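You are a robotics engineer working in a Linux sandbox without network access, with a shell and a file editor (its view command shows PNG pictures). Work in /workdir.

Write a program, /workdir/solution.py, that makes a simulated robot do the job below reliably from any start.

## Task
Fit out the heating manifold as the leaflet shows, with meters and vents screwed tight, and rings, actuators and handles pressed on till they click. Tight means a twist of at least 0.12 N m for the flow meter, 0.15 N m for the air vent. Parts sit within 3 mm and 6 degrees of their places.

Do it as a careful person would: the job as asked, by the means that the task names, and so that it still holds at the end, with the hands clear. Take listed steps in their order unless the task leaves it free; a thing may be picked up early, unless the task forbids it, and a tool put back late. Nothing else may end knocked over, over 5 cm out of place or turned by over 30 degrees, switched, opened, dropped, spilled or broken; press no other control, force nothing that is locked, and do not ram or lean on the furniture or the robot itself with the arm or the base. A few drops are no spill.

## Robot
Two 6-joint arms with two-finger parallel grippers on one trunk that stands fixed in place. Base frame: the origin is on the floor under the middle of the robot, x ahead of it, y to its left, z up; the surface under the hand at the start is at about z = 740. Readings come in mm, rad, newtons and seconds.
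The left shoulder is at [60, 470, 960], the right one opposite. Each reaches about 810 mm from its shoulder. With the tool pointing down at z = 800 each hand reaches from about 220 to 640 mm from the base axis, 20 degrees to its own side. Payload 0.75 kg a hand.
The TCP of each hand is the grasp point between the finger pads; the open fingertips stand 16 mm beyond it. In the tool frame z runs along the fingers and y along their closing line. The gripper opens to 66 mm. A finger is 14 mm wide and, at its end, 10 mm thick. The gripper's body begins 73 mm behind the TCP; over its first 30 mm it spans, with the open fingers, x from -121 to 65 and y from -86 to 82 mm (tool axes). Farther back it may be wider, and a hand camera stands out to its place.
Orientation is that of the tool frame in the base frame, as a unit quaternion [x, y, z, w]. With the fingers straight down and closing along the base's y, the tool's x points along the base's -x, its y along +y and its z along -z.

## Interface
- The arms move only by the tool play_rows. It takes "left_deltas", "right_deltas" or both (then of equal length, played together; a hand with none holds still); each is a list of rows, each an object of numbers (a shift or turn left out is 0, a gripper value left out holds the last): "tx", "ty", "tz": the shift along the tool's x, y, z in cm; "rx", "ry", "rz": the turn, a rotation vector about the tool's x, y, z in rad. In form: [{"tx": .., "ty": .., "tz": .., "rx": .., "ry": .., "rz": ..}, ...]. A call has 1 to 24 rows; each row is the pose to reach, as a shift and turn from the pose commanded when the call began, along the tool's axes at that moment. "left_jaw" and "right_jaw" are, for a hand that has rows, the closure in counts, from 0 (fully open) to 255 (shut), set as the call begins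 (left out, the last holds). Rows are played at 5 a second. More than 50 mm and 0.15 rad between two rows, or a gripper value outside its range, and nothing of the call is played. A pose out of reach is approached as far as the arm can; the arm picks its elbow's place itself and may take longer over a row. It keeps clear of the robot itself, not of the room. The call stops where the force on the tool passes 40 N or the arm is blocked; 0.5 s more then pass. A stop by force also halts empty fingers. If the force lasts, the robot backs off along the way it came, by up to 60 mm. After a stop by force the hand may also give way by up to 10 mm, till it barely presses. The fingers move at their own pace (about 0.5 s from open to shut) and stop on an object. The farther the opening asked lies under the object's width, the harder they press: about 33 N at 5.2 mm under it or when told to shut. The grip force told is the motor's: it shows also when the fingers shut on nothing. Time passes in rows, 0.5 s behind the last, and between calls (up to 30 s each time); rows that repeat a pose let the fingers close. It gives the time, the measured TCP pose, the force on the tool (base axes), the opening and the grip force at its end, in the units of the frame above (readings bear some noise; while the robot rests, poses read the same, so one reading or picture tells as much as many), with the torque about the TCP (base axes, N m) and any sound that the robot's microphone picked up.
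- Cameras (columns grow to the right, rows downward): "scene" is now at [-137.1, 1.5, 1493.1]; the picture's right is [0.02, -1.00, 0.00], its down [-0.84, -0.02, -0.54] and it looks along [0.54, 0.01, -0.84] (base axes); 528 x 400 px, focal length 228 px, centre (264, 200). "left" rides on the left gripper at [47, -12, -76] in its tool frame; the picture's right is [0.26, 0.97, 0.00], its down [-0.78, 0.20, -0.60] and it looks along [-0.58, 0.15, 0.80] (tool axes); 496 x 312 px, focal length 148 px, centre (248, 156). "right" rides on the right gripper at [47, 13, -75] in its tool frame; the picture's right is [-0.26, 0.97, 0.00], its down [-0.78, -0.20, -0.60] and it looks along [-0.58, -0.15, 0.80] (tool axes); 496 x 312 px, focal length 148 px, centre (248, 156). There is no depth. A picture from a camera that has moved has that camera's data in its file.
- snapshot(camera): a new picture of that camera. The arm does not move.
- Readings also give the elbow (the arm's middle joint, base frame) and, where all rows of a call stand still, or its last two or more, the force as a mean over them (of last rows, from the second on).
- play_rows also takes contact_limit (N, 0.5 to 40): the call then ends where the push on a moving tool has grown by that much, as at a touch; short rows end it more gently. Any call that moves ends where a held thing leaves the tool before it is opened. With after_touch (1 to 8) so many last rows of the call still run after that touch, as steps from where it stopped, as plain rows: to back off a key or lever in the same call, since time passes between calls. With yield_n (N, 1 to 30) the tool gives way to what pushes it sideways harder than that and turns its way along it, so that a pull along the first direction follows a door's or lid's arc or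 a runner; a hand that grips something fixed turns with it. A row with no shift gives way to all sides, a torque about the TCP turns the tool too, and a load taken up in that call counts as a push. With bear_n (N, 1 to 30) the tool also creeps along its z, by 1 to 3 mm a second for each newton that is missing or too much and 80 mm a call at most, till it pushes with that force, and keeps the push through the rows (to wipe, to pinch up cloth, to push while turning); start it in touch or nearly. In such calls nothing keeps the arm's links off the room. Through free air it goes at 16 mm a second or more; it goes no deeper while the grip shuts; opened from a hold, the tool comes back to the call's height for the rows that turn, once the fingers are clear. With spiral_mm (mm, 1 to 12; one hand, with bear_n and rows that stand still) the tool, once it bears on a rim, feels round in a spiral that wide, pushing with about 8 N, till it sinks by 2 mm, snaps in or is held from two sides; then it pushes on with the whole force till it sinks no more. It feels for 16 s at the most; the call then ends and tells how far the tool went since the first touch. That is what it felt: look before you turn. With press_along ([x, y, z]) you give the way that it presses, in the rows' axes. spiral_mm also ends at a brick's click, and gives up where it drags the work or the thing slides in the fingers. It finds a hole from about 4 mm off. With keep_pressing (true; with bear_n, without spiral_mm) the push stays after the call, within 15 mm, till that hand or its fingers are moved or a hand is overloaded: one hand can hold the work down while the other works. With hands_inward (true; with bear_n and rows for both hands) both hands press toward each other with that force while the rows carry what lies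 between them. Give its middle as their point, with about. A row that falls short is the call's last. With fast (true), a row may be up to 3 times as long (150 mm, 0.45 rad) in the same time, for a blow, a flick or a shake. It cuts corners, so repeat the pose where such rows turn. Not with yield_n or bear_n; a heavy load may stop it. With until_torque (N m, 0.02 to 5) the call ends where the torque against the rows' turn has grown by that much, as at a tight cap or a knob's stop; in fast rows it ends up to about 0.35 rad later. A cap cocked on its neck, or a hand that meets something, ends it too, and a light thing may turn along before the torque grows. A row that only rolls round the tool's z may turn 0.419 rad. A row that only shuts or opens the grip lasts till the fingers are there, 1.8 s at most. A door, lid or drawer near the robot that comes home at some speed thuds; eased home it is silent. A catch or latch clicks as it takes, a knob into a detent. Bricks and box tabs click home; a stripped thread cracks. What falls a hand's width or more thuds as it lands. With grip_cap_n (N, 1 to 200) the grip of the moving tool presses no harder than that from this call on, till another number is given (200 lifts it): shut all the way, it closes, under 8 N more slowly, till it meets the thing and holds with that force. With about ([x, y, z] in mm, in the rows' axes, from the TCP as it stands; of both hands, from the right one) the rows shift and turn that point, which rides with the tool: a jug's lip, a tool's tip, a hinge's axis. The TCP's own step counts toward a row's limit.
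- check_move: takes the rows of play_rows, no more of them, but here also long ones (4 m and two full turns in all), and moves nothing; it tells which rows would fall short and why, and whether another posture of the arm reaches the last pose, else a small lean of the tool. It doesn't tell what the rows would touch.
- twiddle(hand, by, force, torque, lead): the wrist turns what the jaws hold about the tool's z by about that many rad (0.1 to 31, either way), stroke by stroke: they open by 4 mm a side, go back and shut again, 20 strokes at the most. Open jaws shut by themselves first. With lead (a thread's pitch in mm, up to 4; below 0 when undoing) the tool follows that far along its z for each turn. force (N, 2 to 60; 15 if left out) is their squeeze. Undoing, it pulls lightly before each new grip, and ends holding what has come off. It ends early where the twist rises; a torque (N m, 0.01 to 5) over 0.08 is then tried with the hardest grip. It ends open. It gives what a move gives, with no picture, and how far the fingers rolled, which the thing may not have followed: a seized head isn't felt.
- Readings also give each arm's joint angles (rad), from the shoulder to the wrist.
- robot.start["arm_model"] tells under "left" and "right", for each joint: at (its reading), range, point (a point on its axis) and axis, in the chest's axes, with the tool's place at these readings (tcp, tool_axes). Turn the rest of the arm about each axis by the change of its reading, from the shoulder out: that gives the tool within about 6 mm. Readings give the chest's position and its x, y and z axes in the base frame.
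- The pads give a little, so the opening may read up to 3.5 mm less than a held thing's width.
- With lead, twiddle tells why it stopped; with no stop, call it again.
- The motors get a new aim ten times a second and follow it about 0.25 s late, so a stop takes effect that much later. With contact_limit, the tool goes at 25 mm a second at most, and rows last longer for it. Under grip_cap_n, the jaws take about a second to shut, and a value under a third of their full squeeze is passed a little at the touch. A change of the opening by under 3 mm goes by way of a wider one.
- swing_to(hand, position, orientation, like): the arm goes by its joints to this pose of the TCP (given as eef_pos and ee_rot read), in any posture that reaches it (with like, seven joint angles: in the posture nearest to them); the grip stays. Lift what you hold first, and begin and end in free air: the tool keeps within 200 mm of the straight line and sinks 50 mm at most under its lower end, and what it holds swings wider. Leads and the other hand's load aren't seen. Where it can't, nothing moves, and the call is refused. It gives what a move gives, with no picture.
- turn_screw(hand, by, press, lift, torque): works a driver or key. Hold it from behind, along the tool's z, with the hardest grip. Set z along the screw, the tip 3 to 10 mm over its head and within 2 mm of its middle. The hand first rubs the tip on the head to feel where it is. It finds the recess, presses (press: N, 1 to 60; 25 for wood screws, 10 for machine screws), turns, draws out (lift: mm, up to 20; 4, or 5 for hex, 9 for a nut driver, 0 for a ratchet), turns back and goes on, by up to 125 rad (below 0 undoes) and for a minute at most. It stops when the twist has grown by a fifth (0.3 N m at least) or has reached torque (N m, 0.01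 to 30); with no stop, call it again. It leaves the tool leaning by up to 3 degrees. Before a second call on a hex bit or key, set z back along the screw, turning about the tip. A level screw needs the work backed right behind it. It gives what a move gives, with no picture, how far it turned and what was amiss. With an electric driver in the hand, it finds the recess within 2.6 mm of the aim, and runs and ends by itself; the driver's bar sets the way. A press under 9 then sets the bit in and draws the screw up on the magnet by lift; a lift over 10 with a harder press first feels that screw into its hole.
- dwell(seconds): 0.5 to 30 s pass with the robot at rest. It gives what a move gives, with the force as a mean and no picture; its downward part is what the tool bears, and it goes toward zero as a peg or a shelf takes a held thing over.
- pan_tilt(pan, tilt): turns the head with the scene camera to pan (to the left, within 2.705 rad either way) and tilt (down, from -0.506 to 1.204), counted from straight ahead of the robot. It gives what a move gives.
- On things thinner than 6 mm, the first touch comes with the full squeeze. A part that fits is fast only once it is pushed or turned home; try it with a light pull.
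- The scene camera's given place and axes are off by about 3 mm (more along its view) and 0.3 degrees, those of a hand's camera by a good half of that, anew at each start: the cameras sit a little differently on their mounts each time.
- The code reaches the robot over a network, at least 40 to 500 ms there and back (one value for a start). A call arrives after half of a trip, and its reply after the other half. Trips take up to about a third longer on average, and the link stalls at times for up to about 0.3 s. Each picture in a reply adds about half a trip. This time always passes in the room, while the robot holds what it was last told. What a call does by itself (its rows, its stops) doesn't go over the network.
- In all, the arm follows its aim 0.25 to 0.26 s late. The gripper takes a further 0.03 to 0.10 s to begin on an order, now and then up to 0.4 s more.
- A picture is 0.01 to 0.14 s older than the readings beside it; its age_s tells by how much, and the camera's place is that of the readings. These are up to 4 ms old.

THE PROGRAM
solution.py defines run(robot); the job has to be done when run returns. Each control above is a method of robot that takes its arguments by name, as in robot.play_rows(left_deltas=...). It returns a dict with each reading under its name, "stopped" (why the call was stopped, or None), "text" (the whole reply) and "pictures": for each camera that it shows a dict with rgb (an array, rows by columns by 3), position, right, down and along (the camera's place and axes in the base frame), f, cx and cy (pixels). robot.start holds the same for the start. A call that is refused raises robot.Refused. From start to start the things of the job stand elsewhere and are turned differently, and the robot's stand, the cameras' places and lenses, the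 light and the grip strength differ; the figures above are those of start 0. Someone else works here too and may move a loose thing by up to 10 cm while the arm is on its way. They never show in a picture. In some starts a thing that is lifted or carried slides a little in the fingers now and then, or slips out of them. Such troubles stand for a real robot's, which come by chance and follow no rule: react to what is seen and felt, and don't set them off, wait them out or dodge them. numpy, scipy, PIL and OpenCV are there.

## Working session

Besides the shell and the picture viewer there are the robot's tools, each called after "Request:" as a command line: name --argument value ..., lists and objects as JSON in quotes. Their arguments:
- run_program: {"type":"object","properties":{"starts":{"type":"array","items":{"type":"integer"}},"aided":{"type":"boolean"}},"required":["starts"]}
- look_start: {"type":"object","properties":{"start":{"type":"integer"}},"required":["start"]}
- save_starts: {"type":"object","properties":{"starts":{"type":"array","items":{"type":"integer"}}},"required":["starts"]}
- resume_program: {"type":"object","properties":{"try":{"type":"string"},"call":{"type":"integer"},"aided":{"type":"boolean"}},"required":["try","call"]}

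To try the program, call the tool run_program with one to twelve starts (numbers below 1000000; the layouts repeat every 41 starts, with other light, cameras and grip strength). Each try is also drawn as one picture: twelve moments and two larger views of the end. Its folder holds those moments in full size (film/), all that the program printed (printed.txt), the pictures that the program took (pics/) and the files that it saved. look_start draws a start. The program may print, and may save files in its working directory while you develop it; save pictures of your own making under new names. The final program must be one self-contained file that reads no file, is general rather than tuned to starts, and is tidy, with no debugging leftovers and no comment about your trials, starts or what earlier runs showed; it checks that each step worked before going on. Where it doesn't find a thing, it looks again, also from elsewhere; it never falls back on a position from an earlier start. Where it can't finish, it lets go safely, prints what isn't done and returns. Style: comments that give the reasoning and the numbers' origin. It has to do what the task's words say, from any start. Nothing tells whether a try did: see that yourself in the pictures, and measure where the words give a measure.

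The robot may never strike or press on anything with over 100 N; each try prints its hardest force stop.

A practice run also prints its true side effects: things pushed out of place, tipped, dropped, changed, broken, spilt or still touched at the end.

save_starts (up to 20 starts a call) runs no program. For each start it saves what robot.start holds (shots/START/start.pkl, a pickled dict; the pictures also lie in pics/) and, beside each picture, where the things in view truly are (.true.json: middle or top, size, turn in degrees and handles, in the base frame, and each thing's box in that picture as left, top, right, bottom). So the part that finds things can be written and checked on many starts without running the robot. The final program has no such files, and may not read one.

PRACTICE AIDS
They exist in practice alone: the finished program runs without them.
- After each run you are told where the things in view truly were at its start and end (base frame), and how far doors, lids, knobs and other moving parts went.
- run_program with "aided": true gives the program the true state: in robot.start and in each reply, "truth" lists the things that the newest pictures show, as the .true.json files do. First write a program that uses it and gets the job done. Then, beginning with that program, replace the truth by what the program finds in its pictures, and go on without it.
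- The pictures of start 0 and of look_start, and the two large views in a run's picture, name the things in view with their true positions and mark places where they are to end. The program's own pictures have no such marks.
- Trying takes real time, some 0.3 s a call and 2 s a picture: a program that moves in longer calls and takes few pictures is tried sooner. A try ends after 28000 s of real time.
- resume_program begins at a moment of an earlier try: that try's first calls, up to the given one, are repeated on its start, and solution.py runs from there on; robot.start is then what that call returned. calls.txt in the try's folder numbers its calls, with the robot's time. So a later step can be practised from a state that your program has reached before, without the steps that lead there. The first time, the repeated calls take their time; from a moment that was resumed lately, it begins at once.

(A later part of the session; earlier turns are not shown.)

```bash
cd /workdir; cat src/i_job.py devrun.py t44.py
```

```text
from h_work import *  # DEV

# ---------------------------------------------------------------- the job

class NotFound(Exception):
    """The kit could not be made out, so nothing more can be done."""


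class Job(Hands):
    ATTEMPTS = 14      # troubles that one seat may meet before the job is given up

    def __init__(self, robot):
        super().__init__(robot)
        self.troubles = (Trouble, robot.Refused, np.linalg.LinAlgError)

    # -------- finding everything

    def survey_poses(self, arm, seed, count=16):
        """Varied postures high over the arm's side of the table: the calibration needs every joint moved widely."""
        random, heights, found = np.random.default_rng(seed), Heights(self.scene.solids()), []
        while len(found) < count:
            position = random.uniform([280, -520 if arm.sign > 0 else -80, 940], [520, 120 if arm.sign > 0 else 440, 1000])
            outward = np.arctan2(*(position - arm.shoulder)[1::-1])
            lean = random.uniform(0, 0.6) * heading(random.uniform(0, 2 * np.pi))
            t = pointing_down(position, outward + random.uniform(-2.6, 2.6), lean)
            ahead = position + t[:3, 2] * (position[2] - TABLE_Z) / -t[2, 2]
            if arm.reaches(t) and abs(arm.joints(t)[3]) < 1.6 and ahead[0] > 300 and heights.free_to_travel(t[None], arm)[0]:
                found.append(arm.joints(t))
        return arm.true(np.array(sorted(found, key=lambda q: q[5])))

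    def survey_views(self, seed):
        views = []
        for arm in self.arms:
            for t in self.survey_poses(arm, seed):
                try:
                    self.travel(arm, t)
                    views.append(arm.look())
                except self.troubles as trouble:
                    note("survey:", trouble)
        return views

    def survey(self, calibrating):
        """Finds the kit afresh, at first also calibrating the arms; if that fails, takes more pictures from elsewhere."""
        views, self.scene.located = [], False
        for seed in range(3):
            views += self.survey_views(seed)
            if calibrating:
                pairs, miss = calibrate(self.arms, views)
                note("calibration: %d pairs agree, to %.2f mm" % (pairs, miss))
                if pairs < 600 or miss > 1.2:
                    continue
                self.scene.table_edge = cloth_edge(views)
            self.scene.things = []
            for view in views:
                self.scene.observe(view)
            if self.scene.locate():
                return
        raise NotFound("the manifold and the board were not found")

    def search(self, kind, attempt):
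        """Looks all over the work area, outward from where a part of this kind was last, till a new one turns up."""
        board, manifold = self.scene.board.pose, self.scene.manifold.pose
        points = np.vstack([apply(board, [[x, y, 0] for y in (-200, -60, 80, 220, 340) for x in (-130, 10, 150)]),
                            apply(manifold, [[x, y, 0] for x in (-90, 30, 150) for y in (-140, 0, 130)])])
        known, last = self.scene.parts(kind), self.last_seen.get(kind, board[:3, 3])
        for point in [last] + sorted(points, key=lambda point: norm(point - last)):
            self.look_over(point, (0.0, 1.6, -1.6, 2.6)[attempt % 4], 30)
            if any(thing.belief > 0.8 and thing not in known for thing in self.scene.parts(kind)):
                return

    # -------- going on

    def advance(self, seat, attempt):
        """Takes the next step toward a finished seat."""
        if seat.filled:
            self.inspect(seat)
            if seat.thread:
                self.tighten(seat)
            seat.done = True
            return
        plan = self.planner.next_step(seat)
        if plan is None:
            things = self.scene.parts(seat.kind)
            for thing in things:
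                self.look_over(thing.middle, attempt % 3 - 1.0)
            if not things or attempt > 1:
                self.search(seat.kind, attempt)
            raise Trouble("no %s could be got at" % seat.kind.name)
        note("%s: the %s arm goes for the %s at %s" % (seat.name, plan.arm.side, plan.thing.kind.name, plan.thing.middle.round()))
        if isinstance(plan, Drag):
            self.drag(plan)
            return
        self.pick(plan)
        if plan.rest is not None:
            self.set_down(plan.arm, plan.rest)
        elif plan.seat is None:
            self.put_away(plan.arm, plan.avoid)
        else:
            try:
                self.fit(plan.arm, seat)
            except Trouble as trouble:
                if not plan.arm.load or self.scene.lost:
                    raise
                note(trouble)
                self.fit(plan.arm, seat)

    def recover(self):
        """Brings the hands back to free air, empty, and looks at what is under them."""
        for arm in self.arms:
            if arm not in self.parked:
                if arm.jaw == 255 and not arm.load:
                    arm.grip(arm.opening + 8)
                self.rise(arm)
        if self.scene.lost:
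            self.survey(calibrating=False)
        for arm in self.arms:
            if arm.load:
                self.feel_load(arm)
                self.put_away(arm)
            if arm not in self.parked:
                arm.aim_jaws(FULL_OPENING)
                arm.stay(3)
                self.scene.observe(arm.look())

    def complete(self, seat):
        """Works at a seat till it is done, or has met too many troubles."""
        attempt, shaken = 0, False
        self.planner.setbacks = []
        for _ in range(3 * self.ATTEMPTS):
            if seat.done or attempt == self.ATTEMPTS:
                break
            try:
                if shaken or self.scene.lost:
                    self.recover()
                    shaken = False
                self.advance(seat, attempt)
            except self.troubles as trouble:
                note(trouble)
                attempt, shaken = attempt + 1, True
        return seat.done

    def work(self):
        self.survey(calibrating=True)
        if all(self.complete(seat) for seat in self.scene.seats):
            # What merely sits in or on its place may have been shifted by the later steps.
            for seat in self.scene.seats:
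                if seat.kind in (THERMOMETER, CAP):
                    seat.done = False
                    self.complete(seat)

    def withdraw(self):
        """Leaves the hands empty and clear of the work, whatever has gone before."""
        for _ in range(3):
            try:
                if self.scene.located and any(arm.load or arm.jaw == 255 for arm in self.arms):
                    self.recover()
                for arm in self.arms:
                    self.park(arm)
                return
            except (NotFound, *self.troubles) as trouble:
                note(trouble)


def run(robot):
    job = Job(robot)
    try:
        job.work()
    except NotFound as trouble:
        note(trouble)
    finally:
        job.withdraw()
        for seat in job.scene.seats:
            if not seat.done:
                print("not done:", seat.name)
"""practice wrapper: logs, records pictures with the truth, checkpoints"""
import os; os.environ['OMP_NUM_THREADS']=os.environ['OPENBLAS_NUM_THREADS']='1'
from dev import *
import a_base,b_arm,c_calib,d_kit,e_net,f_scene,g_plan,h_work,i_job,traceback,copy
from i_job import *
cv2.setNumThreads(1)
NAMES=['flow meter','lock ring','valve insert','valve actuator','air vent','dial thermometer','blue wing handle','red wing handle','inlet cap']
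class S: robot=None; job=None; pics=0; board=None; known=[]; off=np.zeros(3)
def dnote(*w): log('[%d p%d t%.0f c%.0f]'%(S.robot.n,S.pics,S.robot.last['clock'],time.process_time()),*w)
for m in (a_base,b_arm,c_calib,d_kit,e_net,f_scene,g_plan,h_work,i_job): m.note=dnote
_look=Arm.look
def look(a):
    v=_look(a); v.truth=S.robot.truth; sc=S.job.scene; S.pics+=1; v.number=S.pics
    with open('views.pkl','ab') as f: pickle.dump(dict(png=cv2.imencode('.png',v.rgb)[1],f=v.f,q=v.q,side=a.side,opening=a.opening,truth=v.truth,call=S.robot.n,tag='near' if sc.located else 'survey',
        held=a.load and (a.load.kind.index,a.load.gripped,a.load.pose),filled=[s.filled+s.done for s in sc.seats],manifold=copy.copy(sc.manifold.state),boardstate=copy.copy(sc.board.state),
        things=[(t.mark,t.pose,t.belief) for t in sc.things if t.kind]),f)
    return v
Arm.look=look
def truth_propose(eyes,v):
    out=[]; T=list(v.truth)
    if not S.job.scene.located:
        B=pose([S.board[0]-.5,S.board[1],740]); M=B@pose([0,-437,0],turn(-np.pi/2*EZ))
        out+=[Sighting(m,apply(F,[p])[0]) for F,ms in((B,BOARD_MARKS),(M,MANIFOLD_MARKS)) for m,p in [(m,p[:3,3] if p.ndim>1 else p) for m,p in ms]]
    for t in T:
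        c=np.array(t['centre'],float)
        if t['name'] in NAMES:
            k=NAMES.index(t['name']); w=heading(np.array(t['yaw']*DEG)); a=t['tilt']*DEG
            if t['tilt']<8 or t['tilt']>172: out.append(Sighting(k,c,EZ*np.sign(np.cos(a)),w))
            elif k in(6,7): out+=[Sighting(k,c,R@EZ,R@w) for R in [turn(heading(np.array(t['yaw']*DEG+np.pi/2*j))*a) for j in range(4)]]
            else: out+=[Sighting(k,c,heading(z)*np.sin(a)+EZ*np.cos(a)) for z in np.arange(6)*np.pi/3]
        elif 'pack' in t['name']: out.append(Sighting(PACK,c))
    if S.leaflet:
        t=S.leaflet; a=t['yaw']*DEG; e,b=heading(np.array(a)),heading(np.array(a+np.pi/2)); out+=[Sighting(CORNER,np.array(t['centre'])*[1,1,0]-g*e*210-b*96.5+740*EZ,g*e) for g in(1,-1)]
    return [s for s in out if v.shows(s.middle,450)]
def checkpoint(job):
    sc=job.scene; os.makedirs('ck',exist_ok=True)
    st=dict(arms=[(a.shoulder,a.mount,a.unknowns,a.command,a.command_known,a.jaw,a in job.parked) for a in job.arms],seats=[(s.filled,s.done) for s in sc.seats],fix=[(f.state,f.weight) for f in(sc.manifold,sc.board)],edge=sc.table_edge,
            things=[{k:v for k,v in t.__dict__.items() if k not in('scene','kind')} for t in sc.things],board=S.board,leaflet=S.leaflet)
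    pickle.dump(st,open('ck/%d.pkl'%S.robot.n,'wb'))
def restore(job,path):
    st=pickle.load(open(path,'rb')); sc=job.scene; S.board,S.leaflet=st['board'],st['leaflet']
    for a,(sh,m,u,c,k,j,p) in zip(job.arms,st['arms']):
        a.shoulder,a.mount=sh,m; a.calibrate(u); a.read(S.robot.start); a.command,a.command_known,a.jaw=c,k,j
        if p: job.parked.add(a)
    for s,(f,d) in zip(sc.seats,st['seats']): s.filled,s.done=f,d
    for f,(s,w) in zip((sc.manifold,sc.board),st['fix']): f.state,f.weight=s,w
    sc.table_edge=st['edge']; sc.located=True
    for d in st['things']: t=Thing.__new__(Thing); t.__dict__.update(d); t.scene=sc; t.kind=KINDS[t.mark] if t.mark<PORT else None; sc.things.append(t)
def truth_of(kind,p):
    c=[t for t in S.robot.truth or [] if t['name']==NAMES[kind.index]]
    return min(c,key=lambda t:norm(t['centre']-p)) if c else None
Rec.yaw=lambda r,kind,arm:(lambda t:t and (t['yaw'],t['centre'][2]))(truth_of(kind,arm.tool[:3,3]))
def tell(tag,arm):
    if not arm.load: return
    p=(arm.tool@arm.load.pose); t=truth_of(arm.load.kind,p[:3,3]); ch=arm.load.pose[:3,3]-arm.load.gripped[:3,3]
    dnote('  ',tag,'w %.1f'%arm.opening,'slid',ch[[0,2]].round(1),'%.1f'%(apart(arm.load.pose,arm.load.gripped)[1]/DEG),*(('true-est',(t['centre']-p[:3,3]).round(1),'tilt',t['tilt'],'%.0f'%(angle(p[:3,2],EZ)/DEG)) if t else ()))
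class DevJob(Job):
    def advance(s,seat,n):
        checkpoint(s)
        if S.robot.n>S.limit or s.scene.seats.index(seat)>=S.seats: raise SystemExit
        super().advance(seat,n)
        if seat.done:
            p=s.scene.seat_pose(seat)[:3,3]; t=truth_of(seat.kind,p); dnote('DONE',seat.name,*(((t['centre']-p).round(1),t['tilt']) if t else ()))
    def trace(s,tag,arm,left=None):
        if left is None:
            p=s.scene.seat_pose(arm)[:3,3]; t=truth_of(arm.kind,p); dnote('  ',tag,*(((t['centre']-p).round(1),t['tilt']) if t else ()))
        else: tell('%s left %.1f F %s'%(tag,left,arm.force.round()),arm)
    def survey(s,calibrating):
        if S.resume and calibrating: return restore(s,S.resume)
        if not calibrating: dnote('RESURVEY',s.scene.manifold.missed,s.scene.board.missed)
        super().survey(calibrating); sc=s.scene; pickle.dump([(a.shoulder,a.mount,a.unknowns) for a in s.arms],open('cal.pkl','wb'))
        dnote('board',sc.board.state,'manifold',sc.manifold.state,'edge',sc.table_edge,'parts',[len(sc.parts(k)) for k in KINDS],'weak',[(t.mark,t.middle.round().tolist(),round(t.belief,1)) for t in sc.things if t.belief<2],'corner',[(t.middle.round().tolist(),t.axis.round(2).tolist()) for t in sc.things if t.mark==CORNER])
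    def aim(s,arm,high):
        super().aim(arm,high); tell('aim marks %d %s'%(s.scene.manifold.agreeing,s.scene.manifold.state*[1,1,57.3]),arm)
    def let_go(s,arm,o): tell('release',arm); super().let_go(arm,o)
def go(robot,resume=None,limit=4000,seats=99,cheat=False):
    t0=time.time(); robot=S.robot=Rec(robot); S.resume,S.limit,S.seats=resume,limit,seats; T=robot.truth or []
    S.board=next((t['centre'] for t in T if t['name']=='manifold kit board'),None); S.leaflet=next((t for t in T if t['name']=='manifold leaflet'),None)
    if resume: robot.start['pictures']=None; init=Arm.__init__
    if cheat: Eyes.propose=truth_propose
    try:
        if resume:
            def arm_init(a,r,side): a.robot,a.side,a.jaw,a.load,a.clicked=r,side,0,None,False; Kinematics.__init__(a,side,[0,0,0],np.eye(4))
            Arm.__init__=arm_init
        job=S.job=DevJob(robot)
        if not resume:
            if T: robot.pan_tilt(pan=2.5,tilt=0.0); robot.snapshot(camera='scene')
            robot.pan_tilt(pan=-.35,tilt=.8)
            if cheat and (S.board is None or S.leaflet is None):
                for t in json_truth(): S.board=t['centre'] if t['name']=='manifold kit board' else S.board; S.leaflet=t if t['name']=='manifold leaflet' else S.leaflet
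        job.work(); job.withdraw()
    except SystemExit: pass
    except Exception: log(traceback.format_exc())
    dnote('END real %.0f s; not done:'%(time.time()-t0),[s.name for s in S.job.scene.seats if not s.done][:2])
def json_truth():
    s=int(os.getcwd().split('start')[-1]); s=100+(s-100)%41; D=pickle.load(open('/workdir/data/A%d.pkl'%s,'rb')); return D['first']+[t for v in D['views'] for t in v['truth']]
"""detector on the survey views of runs"""
from runlib import *
def match(sc,T):
    P=[t for t in T if t['name'] in NAMES]; o=[]; used=set()
    for t in P:
        c=[p for p in sc.parts(KINDS[NAMES.index(t['name'])]) if norm(p.middle-t['centre'])<16]
        if not c: o.append('MISS %s %s %s'%(t['name'],t['centre'],t['tilt']))
        else:
            used.add(id(c[0]))
            if abs(angle(c[0].axis,EZ)/DEG-t['tilt'])>12 or c[0].belief<2: o.append('poor %s %s tilt %.0f/%.0f b%.1f'%(t['name'],t['centre'],angle(c[0].axis,EZ)/DEG,t['tilt'],c[0].belief))
    return o+['FALSE %s %s b%.1f n%d'%(p.kind.name,p.middle.round(),p.belief,len(p.sightings)) for p in sc.parts() if id(p) not in used]
for name in sys.argv[1:]:
    arms,V=load_run(name); V=[v for v in V if v.tag=='survey']; sc=Scene(); t0=time.process_time(); T=[]
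    for v in V:
        sc.observe(v)
        for t in v.truth or []:
            if not any(t['name']==u['name'] and norm(np.subtract(t['centre'],u['centre']))<6 for u in T): T.append(t)
    ok=sc.locate(); print(name,ok,'%.0fs'%(time.process_time()-t0),len([t for t in T if t['name'] in NAMES]),sc.board.state,sc.manifold.state,[(t.middle.round().tolist(),t.axis.round(2).tolist(),round(t.belief,1)) for t in sc.things if t.mark==CORNER],'packs',[(t.middle.round().tolist(),round(t.belief,1)) for t in sc.things if t.mark==PACK])
    for o in match(sc,T): print('    ',o)
```

```bash
cd /workdir; cat src/g_plan.py
```

```text
from f_scene import *  # DEV

# ---------------------------------------------------------------- room for the hand

def box_points(low, high, step):
    """Points on the faces of a box."""
    axes = [np.linspace(a, b, int(np.ceil((b - a) / step)) + 1) for a, b in zip(low, high)]
    grid = np.stack(np.meshgrid(*axes), -1).reshape(-1, 3)
    return grid[((grid == low) | (grid == high)).any(1)]


# The gripper in the tool frame. Fingers: shut, but thickened by the least play of 3.5 mm a side.
# Body: the rail, the hand's camera, the housing on the other side, and the wrist.
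FINGERS = np.array([[x, side * y, z] for z in (16, 11, 5, -2, -10, -19, -29, -40, -51, -62, -73) for side in (-1, 1)
                    for x in finger_half_width(z) * np.linspace(-1, 1, 3 if z > -5 else 5)
                    for y in (0.01, 3.5 + finger_thickness(z))], np.float32)
BODY = np.vstack([box_points(np.array(low), np.array(high), 24) for low, high in (
    ((-20, -84, -80), (20, 84, PALM)), ((35, -22, -73), (58, 22, -72)), ((64, -22, -90), (65, 22, -83)),
    ((-121, -24, -97), (-38, 24, -96)), ((-121, -24, -135), (-120, 24, -116)),
    ((-38, -35, -225), (32, 35, -90)))]).astype(np.float32)
BODY = BODY[np.unique(np.round(BODY / 12), axis=0, return_index=True)[1]]


def finger_points(tools, widths):
    """The fingers at these poses, set for parts of these widths."""
    tools = tools.astype(np.float32)
    spread = (np.asarray(widths)[..., None] / 2 * tools[..., :3, 1]).astype(np.float32)
    return apply(tools, FINGERS) + np.sign(FINGERS[:, 1:2]) * spread[..., None, :]


class Heights:
    """A plan of how high things stand, 1 mm a cell, widened by several margins."""

    CORNER, SHAPE = np.array([100, -850]), (780, 1600)
    MARGINS = (1.5, 3.5, 5.5, 8.5, 16.5)
    PLAY = (3.5, 4.5, 5.5, 7.0)      # how far beside a part each finger opens, for each of the first four
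    TRAVEL_FLOOR = TABLE_Z + 98      # over a flow meter on the board, in case one has been moved

    def __init__(self, solids):
        plan = np.full(self.SHAPE, 10 * TABLE_Z, np.uint16)      # in tenths of a millimetre
        for solid in sorted(solids, key=lambda s: s[:, 2].max()):
            outline = cv2.convexHull(np.round(16 * (solid[:, :2] - self.CORNER)[:, ::-1]).astype(np.int32))
            cv2.fillConvexPoly(plan, outline, round(10 * solid[:, 2].max()), shift=4)
        self.plans = [cv2.dilate(plan, np.ones((3, 3)))]
        for step in np.diff(self.MARGINS).astype(int):
            disc = norm(pixel_grid((-step, -step), (2 * step + 1,) * 2)) < step + 0.4
            self.plans.append(cv2.dilate(self.plans[-1], disc.astype(np.uint8)))

    def cells(self, points):
        rows, columns = (np.clip(points[..., k] + np.float32(0.5 - self.CORNER[k]), 0, self.SHAPE[k] - 1).astype(np.int32) for k in (0, 1))
        return rows * self.SHAPE[1] + columns

    def gap(self, points, level):
        """How far a set of points (last but one axis) stays above everything."""
        return (points[..., 2] - np.float32(0.1) * self.plans[level].take(self.cells(points))).min(-1)

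    def room(self, tools, widths, eased=0):
        """For each pose the number of margins (0 to 4) by which the fingers pass; 0 if the body doesn't.

        The more the limits are eased (0 to 2), the closer the hand may come to things.
        """
        room = np.zeros(len(tools), int)
        left = np.flatnonzero(self.gap(apply(tools.astype(np.float32), BODY), 3 - eased) > 6 - 2.7 * eased)
        fingers = finger_points(tools[left], np.broadcast_to(widths, len(tools))[left])
        for level in range(4):
            free = self.gap(fingers, level) > (1.2, -1.5, -2.5)[eased]
            left, fingers = left[free], fingers[free]
            room[left] += 1
        return room

    def free_to_travel(self, tools, arm):
        """Whether the hand and its load keep well clear of everything at these poses."""
        points = [finger_points(tools, arm.opening), apply(tools, BODY)]
        if arm.load:
            points.append(apply(tools @ arm.load.pose, arm.load.kind.points))
        points = np.concatenate(points, -2)
        return (self.gap(points, 4) > 14) & (points[..., 2].min(-1) > self.TRAVEL_FLOOR)

    def spots(self, radius, table_edge):
        """Places on the table or the board with level ground within a radius, and how far that reaches."""
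        plan = self.plans[0][::4, ::4]
        level = (cv2.morphologyEx(plan, cv2.MORPH_GRADIENT, np.ones((2, 2))) == 0) & (plan < 10 * (TABLE_Z + BOARD_HEIGHT + 1))
        level[:max(0, int(table_edge + 10 - self.CORNER[0]) // 4)] = False
        reach = 4 * cv2.distanceTransform(level.astype(np.uint8), cv2.DIST_L2, 5)
        cells = np.argwhere(reach > radius)
        return np.column_stack([4 * cells + self.CORNER, plan[tuple(cells.T)] / 10]), reach[tuple(cells.T)]


# ---------------------------------------------------------------- grasps and plans
#
# Plans are compared by a cost in which 1 is about as bad as leaning the hand by 45 degrees.

# tool: the tool's pose in the part's frame as the fingers come; held: the same once they have shut.
# width: what they shut to; span: what they have to clear when open.
GRASP = np.dtype([("tool", float, (4, 4)), ("held", float, (4, 4)), ("width", float), ("span", float), ("cost", float)])


def square_grasps(kind):
    """The grasps that close squarely across a part's axis; the fingers may come at any angle to it.

    Held at 45 degrees, a lying part is brought upright by leaning the hand over from one side to the other.
    """
    found = []
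    x, z = np.meshgrid(np.arange(-27, 27.1), np.arange(0.25, kind.length, 0.5) - kind.length / 2)
    # A handle may be held across its thickness, at the hub or on a wing, or by the wings' ends.
    for across, aside in ((0, 0), (0, -21), (0, 21), (1, 0)) if kind.winged else ((1, 0),):
        # How far the part stands out toward a finger, over the plane in which the finger lies.
        relief = np.zeros_like(x)
        for s in kind.stack:
            half = s[across] * (np.abs(x) < s[1 - across]) if kind.winged else np.sqrt(np.maximum(s[0] ** 2 - x ** 2, 0))
            relief = np.maximum(relief, half * (z > s[-2]) * (z < s[-1]))
        points, relief = np.column_stack([x[relief > 0], 0 * x[relief > 0], z[relief > 0]]), relief[relief > 0]
        side = pose(np.zeros(3), turn((1 - across) * np.pi / 2 * EZ))
        for slant, hold, depth in itertools.product(range(-144, 145, 8), kind.holds, (0, 4, 8, 11, 14.5)):
            along = turn(slant * DEG * EY) @ -EZ
            tool = tool_pose(aside * EX + (hold - kind.length / 2) * EZ - depth * along, along, EY)
            u, _, w = apply(inverse(tool), points).T
            inside = np.minimum(FINGER_TIP - w, finger_half_width(w) - np.abs(u))
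            half = relief[inside > -1.5].max()
            touched = (inside > 0.5) & (w > -10) & (relief > half - 0.15)
            if not touched.any() or w.min() < PALM + 14:
                continue
            # A short line of contact lets the part swivel, and one near the pad's rim may be missed.
            line, margin = np.ptp(points[touched, 2]), inside[touched].max()
            if line >= 5 and margin >= 2.4:
                # Thin stems and wings, a handle's span and a hexagon's corners are poor holds.
                poor = half > 25 or half < 5 or (kind is METER and half > 12)
                found.append((side @ tool, side @ tool, 2 * half, 2 * half,
                              0.25 * max(0, 6 - margin) + 0.15 * max(0, 9 - line)
                              + 0.01 * abs(hold - kind.holds[0]) + 0.8 * poor + 0.05 * abs(aside)))
    return np.array(found, GRASP)


def awkward_grasps(kind, square):
    """Grasps that only serve to get a hemmed-in part into the open."""
    # With half the usual play, or askew, so that closing swings a slim part into line; a light
    # handle gives way the most.
    found = [(tool, held, width, span - 3.5, cost + 1.5) for tool, held, width, span, cost in square]
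    slim = square[square["width"] < 24]
    for tip, swivel in itertools.product((0, -17, 17, -28, 28), (0, -17, 17)) if kind.winged else ((-17, 0), (17, 0)):
        askew = np.hypot(tip, swivel) * DEG
        twist = pose(8 * EZ) @ pose(np.zeros(3), turn([tip * DEG, 0, swivel * DEG])) @ pose(-8 * EZ)
        # The pads meet the part over some 16 mm, which takes that much more opening.
        found += [(tool @ twist, held, width, (span + 16 * np.sin(askew)) / np.cos(askew), cost + 1.5 + 2 * askew)
                  for tool, held, width, span, cost in slim if askew]
    # End to end along the part's axis; a handle by the height of one wing.
    ends = [([0, y, 3.5], 14) for y in (-17, 17)] if kind.winged else [([0, 0, 0], kind.length)] * (kind.length < 55)
    for (middle, width), azimuth, depth in itertools.product(ends, range(0, 360, 15) if kind.winged else [0], (6, 10, 13.5)):
        along = heading(azimuth * DEG)
        tool = tool_pose(middle - depth * along, along, EZ)
        found.append((tool, tool, width, width, 1.5 + 0.05 * depth))
    return np.array(found, GRASP)


def frames_of(kind, placed):
    """All the poses in which a part would look as it does at this one."""
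    frames = placed @ kind.symmetries
    return np.concatenate([frames, frames @ pose(np.zeros(3), turn(np.pi * EY))]) if kind is RING else frames


class Plan:
    """To take a thing, seen as lying in a frame, with an arm by a grasp; cost counts all that follows, too."""

    def __init__(self, cost, thing, arm, grasp, frame):
        self.cost, self.thing, self.arm, self.grasp, self.frame = cost, thing, arm, grasp, frame
        self.seat = None      # where to fit it, or else ...
        self.rest = None      # ... the pose at which to set it down, or else ...
        self.avoid = None     # ... it goes anywhere in the open, maybe away from this point


class Drag:
    """To press on a thing with shut fingers, from a tool pose, and slide it along the ground by a shift."""

    def __init__(self, cost, thing, arm, start, shift):
        self.cost, self.thing, self.arm, self.start, self.shift = cost, thing, arm, start, shift


class Planner:
    DETOUR = 2.5         # setting a part down and taking it up again
    EASY = 3.2           # up to this, a part is taken as it lies

    def __init__(self, scene, arms):
        self.scene, self.arms = scene, arms
        self.square = {kind: square_grasps(kind) for kind in KINDS}
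        self.any_grasp = {kind: np.concatenate([square, awkward_grasps(kind, square)]) for kind, square in self.square.items()}
        self.setbacks = []      # tool poses at which something went wrong

    def rate(self, arms, heights, tools, spans, rise=60 * EZ, eased=0):
        """Each arm's cost of working at these tool poses; inf where the hand can't, or can't leave by the shift rise.

        Plans are made with stricter limits than they are carried out with (eased), as no grip comes out quite as planned.
        """
        costs = np.full((len(arms), len(tools)), np.inf)
        lean, skew = np.arccos(np.clip(-tools[:, 2, 2], -1, 1)), np.abs(tools[:, 2, 1])
        left = np.flatnonzero((lean < (58 + 5 * eased) * DEG) & (skew < 0.7 + 0.05 * eased))
        for arm, row in zip(arms, costs):
            q = np.stack([arm.joints(tools[left]), arm.joints(shifted(tools[left], rise))])
            # Leave the joints some room for corrections, more so where the elbow or the wrist is nearly straight.
            slack = np.minimum(q - JOINT_LOW, JOINT_HIGH - q).min((0, 2))
            straight = np.minimum(q[..., 2] - 0.42, q[..., 4] - 0.32).min(0)
            strain = np.maximum(0, 1 - straight / 0.42) + 0.15 * np.abs(q[0, :, 3]) + 0.04 * np.abs(q[0, :, 5])
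            row[left] = np.where((slack > 0.06 - 0.028 * eased) & (straight > -0.04 * eased), strain, np.inf)
        left = np.flatnonzero(np.isfinite(costs).any(0))
        room = heights.room(tools[left], np.broadcast_to(spans, len(tools))[left], eased)
        costs[:, left] += np.array([np.inf, 2.5, 1.0, 0.3, 0.0])[room] + (lean[left] / (45 * DEG)) ** 2 + 1.5 * skew[left]
        for setback in self.setbacks:
            distance, rotation = apart(tools[left], setback)
            costs[:, left] += 1.2 * np.exp(-(distance / 20) ** 2 - (rotation / 0.6) ** 2)
        return costs

    def options(self, heights, kind, placed, grasps, rise=60 * EZ, eased=0):
        """For each arm and grasp, the least cost of holding a part at this pose, and the frame that gives it."""
        frames = frames_of(kind, placed)
        table = np.stack([self.rate(self.arms, heights, (batch[:, None] @ grasps["tool"]).reshape(-1, 4, 4),
                                    np.tile(grasps["span"], len(batch)), rise, eased).reshape(len(self.arms), len(batch), -1)
                          for batch in np.split(frames, max(1, len(frames) // 12))], 1).reshape(len(self.arms), len(frames), -1)
        return table.min(1), frames[table.argmin(1)]

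    def takings(self, thing, grasps, gone=(), eased=0):
        """The options for taking a thing up, if some other things were gone."""
        seat = self.scene.seat_around(thing)
        return self.options(Heights(self.scene.solids([thing, *gone], seat)), thing.kind, thing.pose, grasps,
                            self.rise_from(seat) if seat else 60 * EZ, eased)

    def rise_from(self, seat):
        """From where a part comes to its seat: along its axis, and from above."""
        return self.scene.seat_pose(seat)[:3, 2] * (seat.entry + seat.guide + 15) + 25 * EZ

    def resting_places(self, heights, kind, tilts, arm=None, avoid=None):
        """(cost, pose) for setting a part down, maybe by a given arm: where both get at it, and where either does with ease."""
        places = []
        for tilt in tilts:
            upright = tilt in (0, 180)
            spots, reach = heights.spots(12 + (kind.radius if upright else norm(kind.points).max()), self.scene.table_edge)
            # Near the table's edge a part might roll off, and near the manifold it would be in the way.
            costs = np.maximum(60 - reach, 0) / 40 + np.maximum(self.scene.table_edge + 90 - spots[:, 0], 0) / 50
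            costs[~self.scene.in_work_area(spots) | (apply(inverse(self.scene.manifold.pose), spots)[:, 0] > -235)] = np.inf
            if arm:
                costs += np.maximum(norm(spots[:, :2] - arm.shoulder[:2]) - 560, 0) / 3
            if avoid is not None:
                costs += np.maximum(230 - norm(spots[:, :2] - avoid[:2]), 0) / 15
            # An upright hand works best from 330 to 530 mm from its shoulder.
            stretch = [(np.maximum(np.abs(norm(spots[:, :2] - a.shoulder[:2]) - 430) - 100, 0) / 90) ** 2 for a in self.arms]
            for strain in [sum(stretch)] * (6 if upright else 2) + stretch * (2 if upright else 1):
                if not np.isfinite(costs).any():
                    break
                best = np.argmin(costs + strain)
                for azimuth in np.arange(0, 180 if upright else 360, 30) if kind.winged or not upright else (0,):
                    rotation = turn(azimuth * DEG * EZ) @ turn(tilt * DEG * EY)
                    places.append((costs[best] + kind.rests[tilt], pose(spots[best] + kind.lowest(rotation) * EZ, rotation)))
                costs[norm(spots - spots[best]) < 35] = np.inf
        return places

    def fitting(self, thing, seat):
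        """The first step of the best way to get a thing onto a seat, or None."""
        kind, grasps = thing.kind, self.square[thing.kind]
        taking, frames = self.takings(thing, grasps)
        if np.isinf(taking).all():
            return None
        heights, holding = Heights(self.scene.solids([thing])), grasps["cost"]
        fitting = holding + self.options(Heights(self.scene.solids([thing], seat)), kind, self.scene.seat_pose(seat),
                                         grasps, self.rise_from(seat))[0]
        total, rests = taking + fitting, np.full(taking.shape, None)
        places, tables = [], []
        # Resting places are dear to rate, so each batch is only tried if the plan is still poor.
        for batch, good in (([0], self.DETOUR), ([tilt for tilt in kind.rests if tilt], 2 * self.DETOUR + 2)):
            if total.min() < fitting.min() + good + 0.5:
                break
            more = self.resting_places(heights, kind, batch)
            places, tables = places + more, tables + [self.options(heights, kind, rest, grasps)[0] for _, rest in more]
            if not places:
                continue
            onward, table = fitting, np.array(tables)
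            for _ in range(3):      # the cost from having it in hand, with up to three more stops
                from_place = (table + onward).min((1, 2)) + [cost for cost, _ in places] + self.DETOUR
                by_place = table + holding + from_place[:, None, None]
                onward = np.minimum(fitting, by_place.min(0))
            better = taking + by_place.min(0) < total
            total, rests = np.where(better, taking + by_place.min(0), total), np.where(better, by_place.argmin(0), rests)
        best = np.unravel_index(total.argmin(), total.shape)
        if np.isinf(total[best]):
            return None
        plan = Plan(total[best], thing, self.arms[best[0]], grasps[best[1]], frames[best])
        plan.seat, plan.rest = (seat, None) if rests[best] is None else (None, places[rests[best]][1])
        return plan

    def moving(self, thing, avoid=None, eased=0):
        """The best way to take a thing by any grasp at all and put it in the open, or None."""
        grasps = self.any_grasp[thing.kind]
        costs, frames = self.takings(thing, grasps, eased=eased)
        costs = costs + grasps["cost"]
        best = np.unravel_index(costs.argmin(), costs.shape)
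        if np.isinf(costs[best]):
            return None
        plan = Plan(costs[best], thing, self.arms[best[0]], grasps[best[1]], frames[best])
        plan.avoid = avoid
        return plan

    def clearing(self, thing, grasps):
        """A plan that moves another part out of the way to a thing, if that makes taking it much easier."""
        def ease(gone):
            return (self.takings(thing, grasps, gone)[0] + grasps["cost"]).min()

        # A leaning hand reaches over parts up to 230 mm away.
        gone = sorted((t for t in self.scene.parts() if t is not thing and norm(t.middle - thing.middle) < 230),
                      key=lambda t: -norm(t.middle - thing.middle))
        now, freed = ease([]), ease(gone)
        if now < self.EASY or not freed + 1.5 < now:
            return None
        for other in list(gone):
            if ease([t for t in gone if t is not other]) <= min(max(freed + 0.7, self.EASY), now - 1.5):
                gone.remove(other)
        return min(filter(None, (self.moving(other, thing.middle) for other in gone)), key=lambda plan: plan.cost, default=None)

    def dragging(self, thing):
        """The best way to slide a thing that is out of any good grasp's reach to a better place, or None."""
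        kind, grasps, shut = thing.kind, self.square[thing.kind], -7      # shut fingers need no play
        heights, points = Heights(self.scene.solids([thing])), apply(thing.pose, np.vstack([kind.points, kind.points / 2]))

        def rate(tools):
            """The fingertips may sink by 4 mm under the thing's top."""
            return np.minimum(*(self.rate(self.arms, heights, shifted(tools, -4 * EZ), shut, eased=e) + 1.5 * e for e in (1, 2)))

        # The fingertips' lowest corner is set on the thing's top; the nearer to its middle, the less it tips.
        tools = np.array([pointing_down(0 * EZ, yaw * DEG, lean * DEG * heading(azimuth * DEG)) for yaw in range(0, 360, 10)
                          for lean in range(0, 57, 7) for azimuth in range(0, 360, 12 if lean else 360)])
        corners = finger_points(tools, shut)
        lowness = np.exp(corners[..., 2:].min(1, keepdims=True) - corners[..., 2:])
        tools = shifted(tools, -(lowness * corners).sum(1) / lowness.sum(1))
        top = points[points[:, 2] > points[:, 2].max() - 1]
        asides = np.unique(np.round(np.multiply.outer([0, 0.3, 0.5, 0.7], top[::len(top) // 6 + 1] - top.mean(0)).reshape(-1, 3) / 5), axis=0) * 5
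        starts = np.concatenate([shifted(tools, top.mean(0) + aside) for aside in asides])
        tipping = np.repeat(0.01 * norm(asides) ** 2, len(tools))
        best = np.argsort(np.concatenate([rate(batch).min(0) for batch in np.split(starts, len(asides))]) + tipping)[:300]
        starts, tipping, drags = starts[best], tipping[best], []
        for way in heading(np.arange(0, 360, 20) * DEG):
            costs = rate(starts)
            for length in range(15, 121, 15):
                # Under the load the sticking joints fall some 10 mm short.
                end, shift = shifted(thing.pose, length * way), (length + 10) * way
                costs = np.maximum(costs, rate(shifted(starts, shift)))
                if heights.gap(points + length * way, 0) < -3 or end[0, 3] < self.scene.table_edge + 50 or np.isinf(costs).all():
                    break
                ease = min((self.options(heights, kind, end, grasps)[0] + grasps["cost"]).min(), 12)
                k, i = np.unravel_index((costs + tipping).argmin(), costs.shape)
                nearer = norm(thing.middle - self.arms[k].shoulder) - norm(end[:3, 3] - self.arms[k].shoulder)
                if ease < 12 or nearer > 0:
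                    drags.append(Drag(3 + (costs[k, i] + tipping[i] + ease) / 2 - nearer / 100, thing, self.arms[k], starts[i], shift))
        return min(drags, key=lambda drag: drag.cost, default=None)

    def next_step(self, seat):
        """What to do next for a seat, or None."""
        things = self.scene.parts(seat.kind)
        plans = [self.fitting(thing, seat) for thing in things]
        # Something seen only once may be a mistake.
        plan = min(filter(None, plans), key=lambda plan: plan.cost + 2 * max(0, 2 - plan.thing.belief), default=None)
        if plan:
            return self.clearing(plan.thing, self.square[seat.kind]) or plan
        for thing in things:
            plan = self.clearing(thing, self.square[seat.kind]) or self.moving(thing)
            if not plan or plan.cost > 4.5:
                plan = min(filter(None, (plan, self.dragging(thing))), key=lambda plan: plan.cost, default=None)
            plan = plan or self.clearing(thing, self.any_grasp[seat.kind]) or self.moving(thing, eased=1)
            if plan:
                return plan
        return None
```

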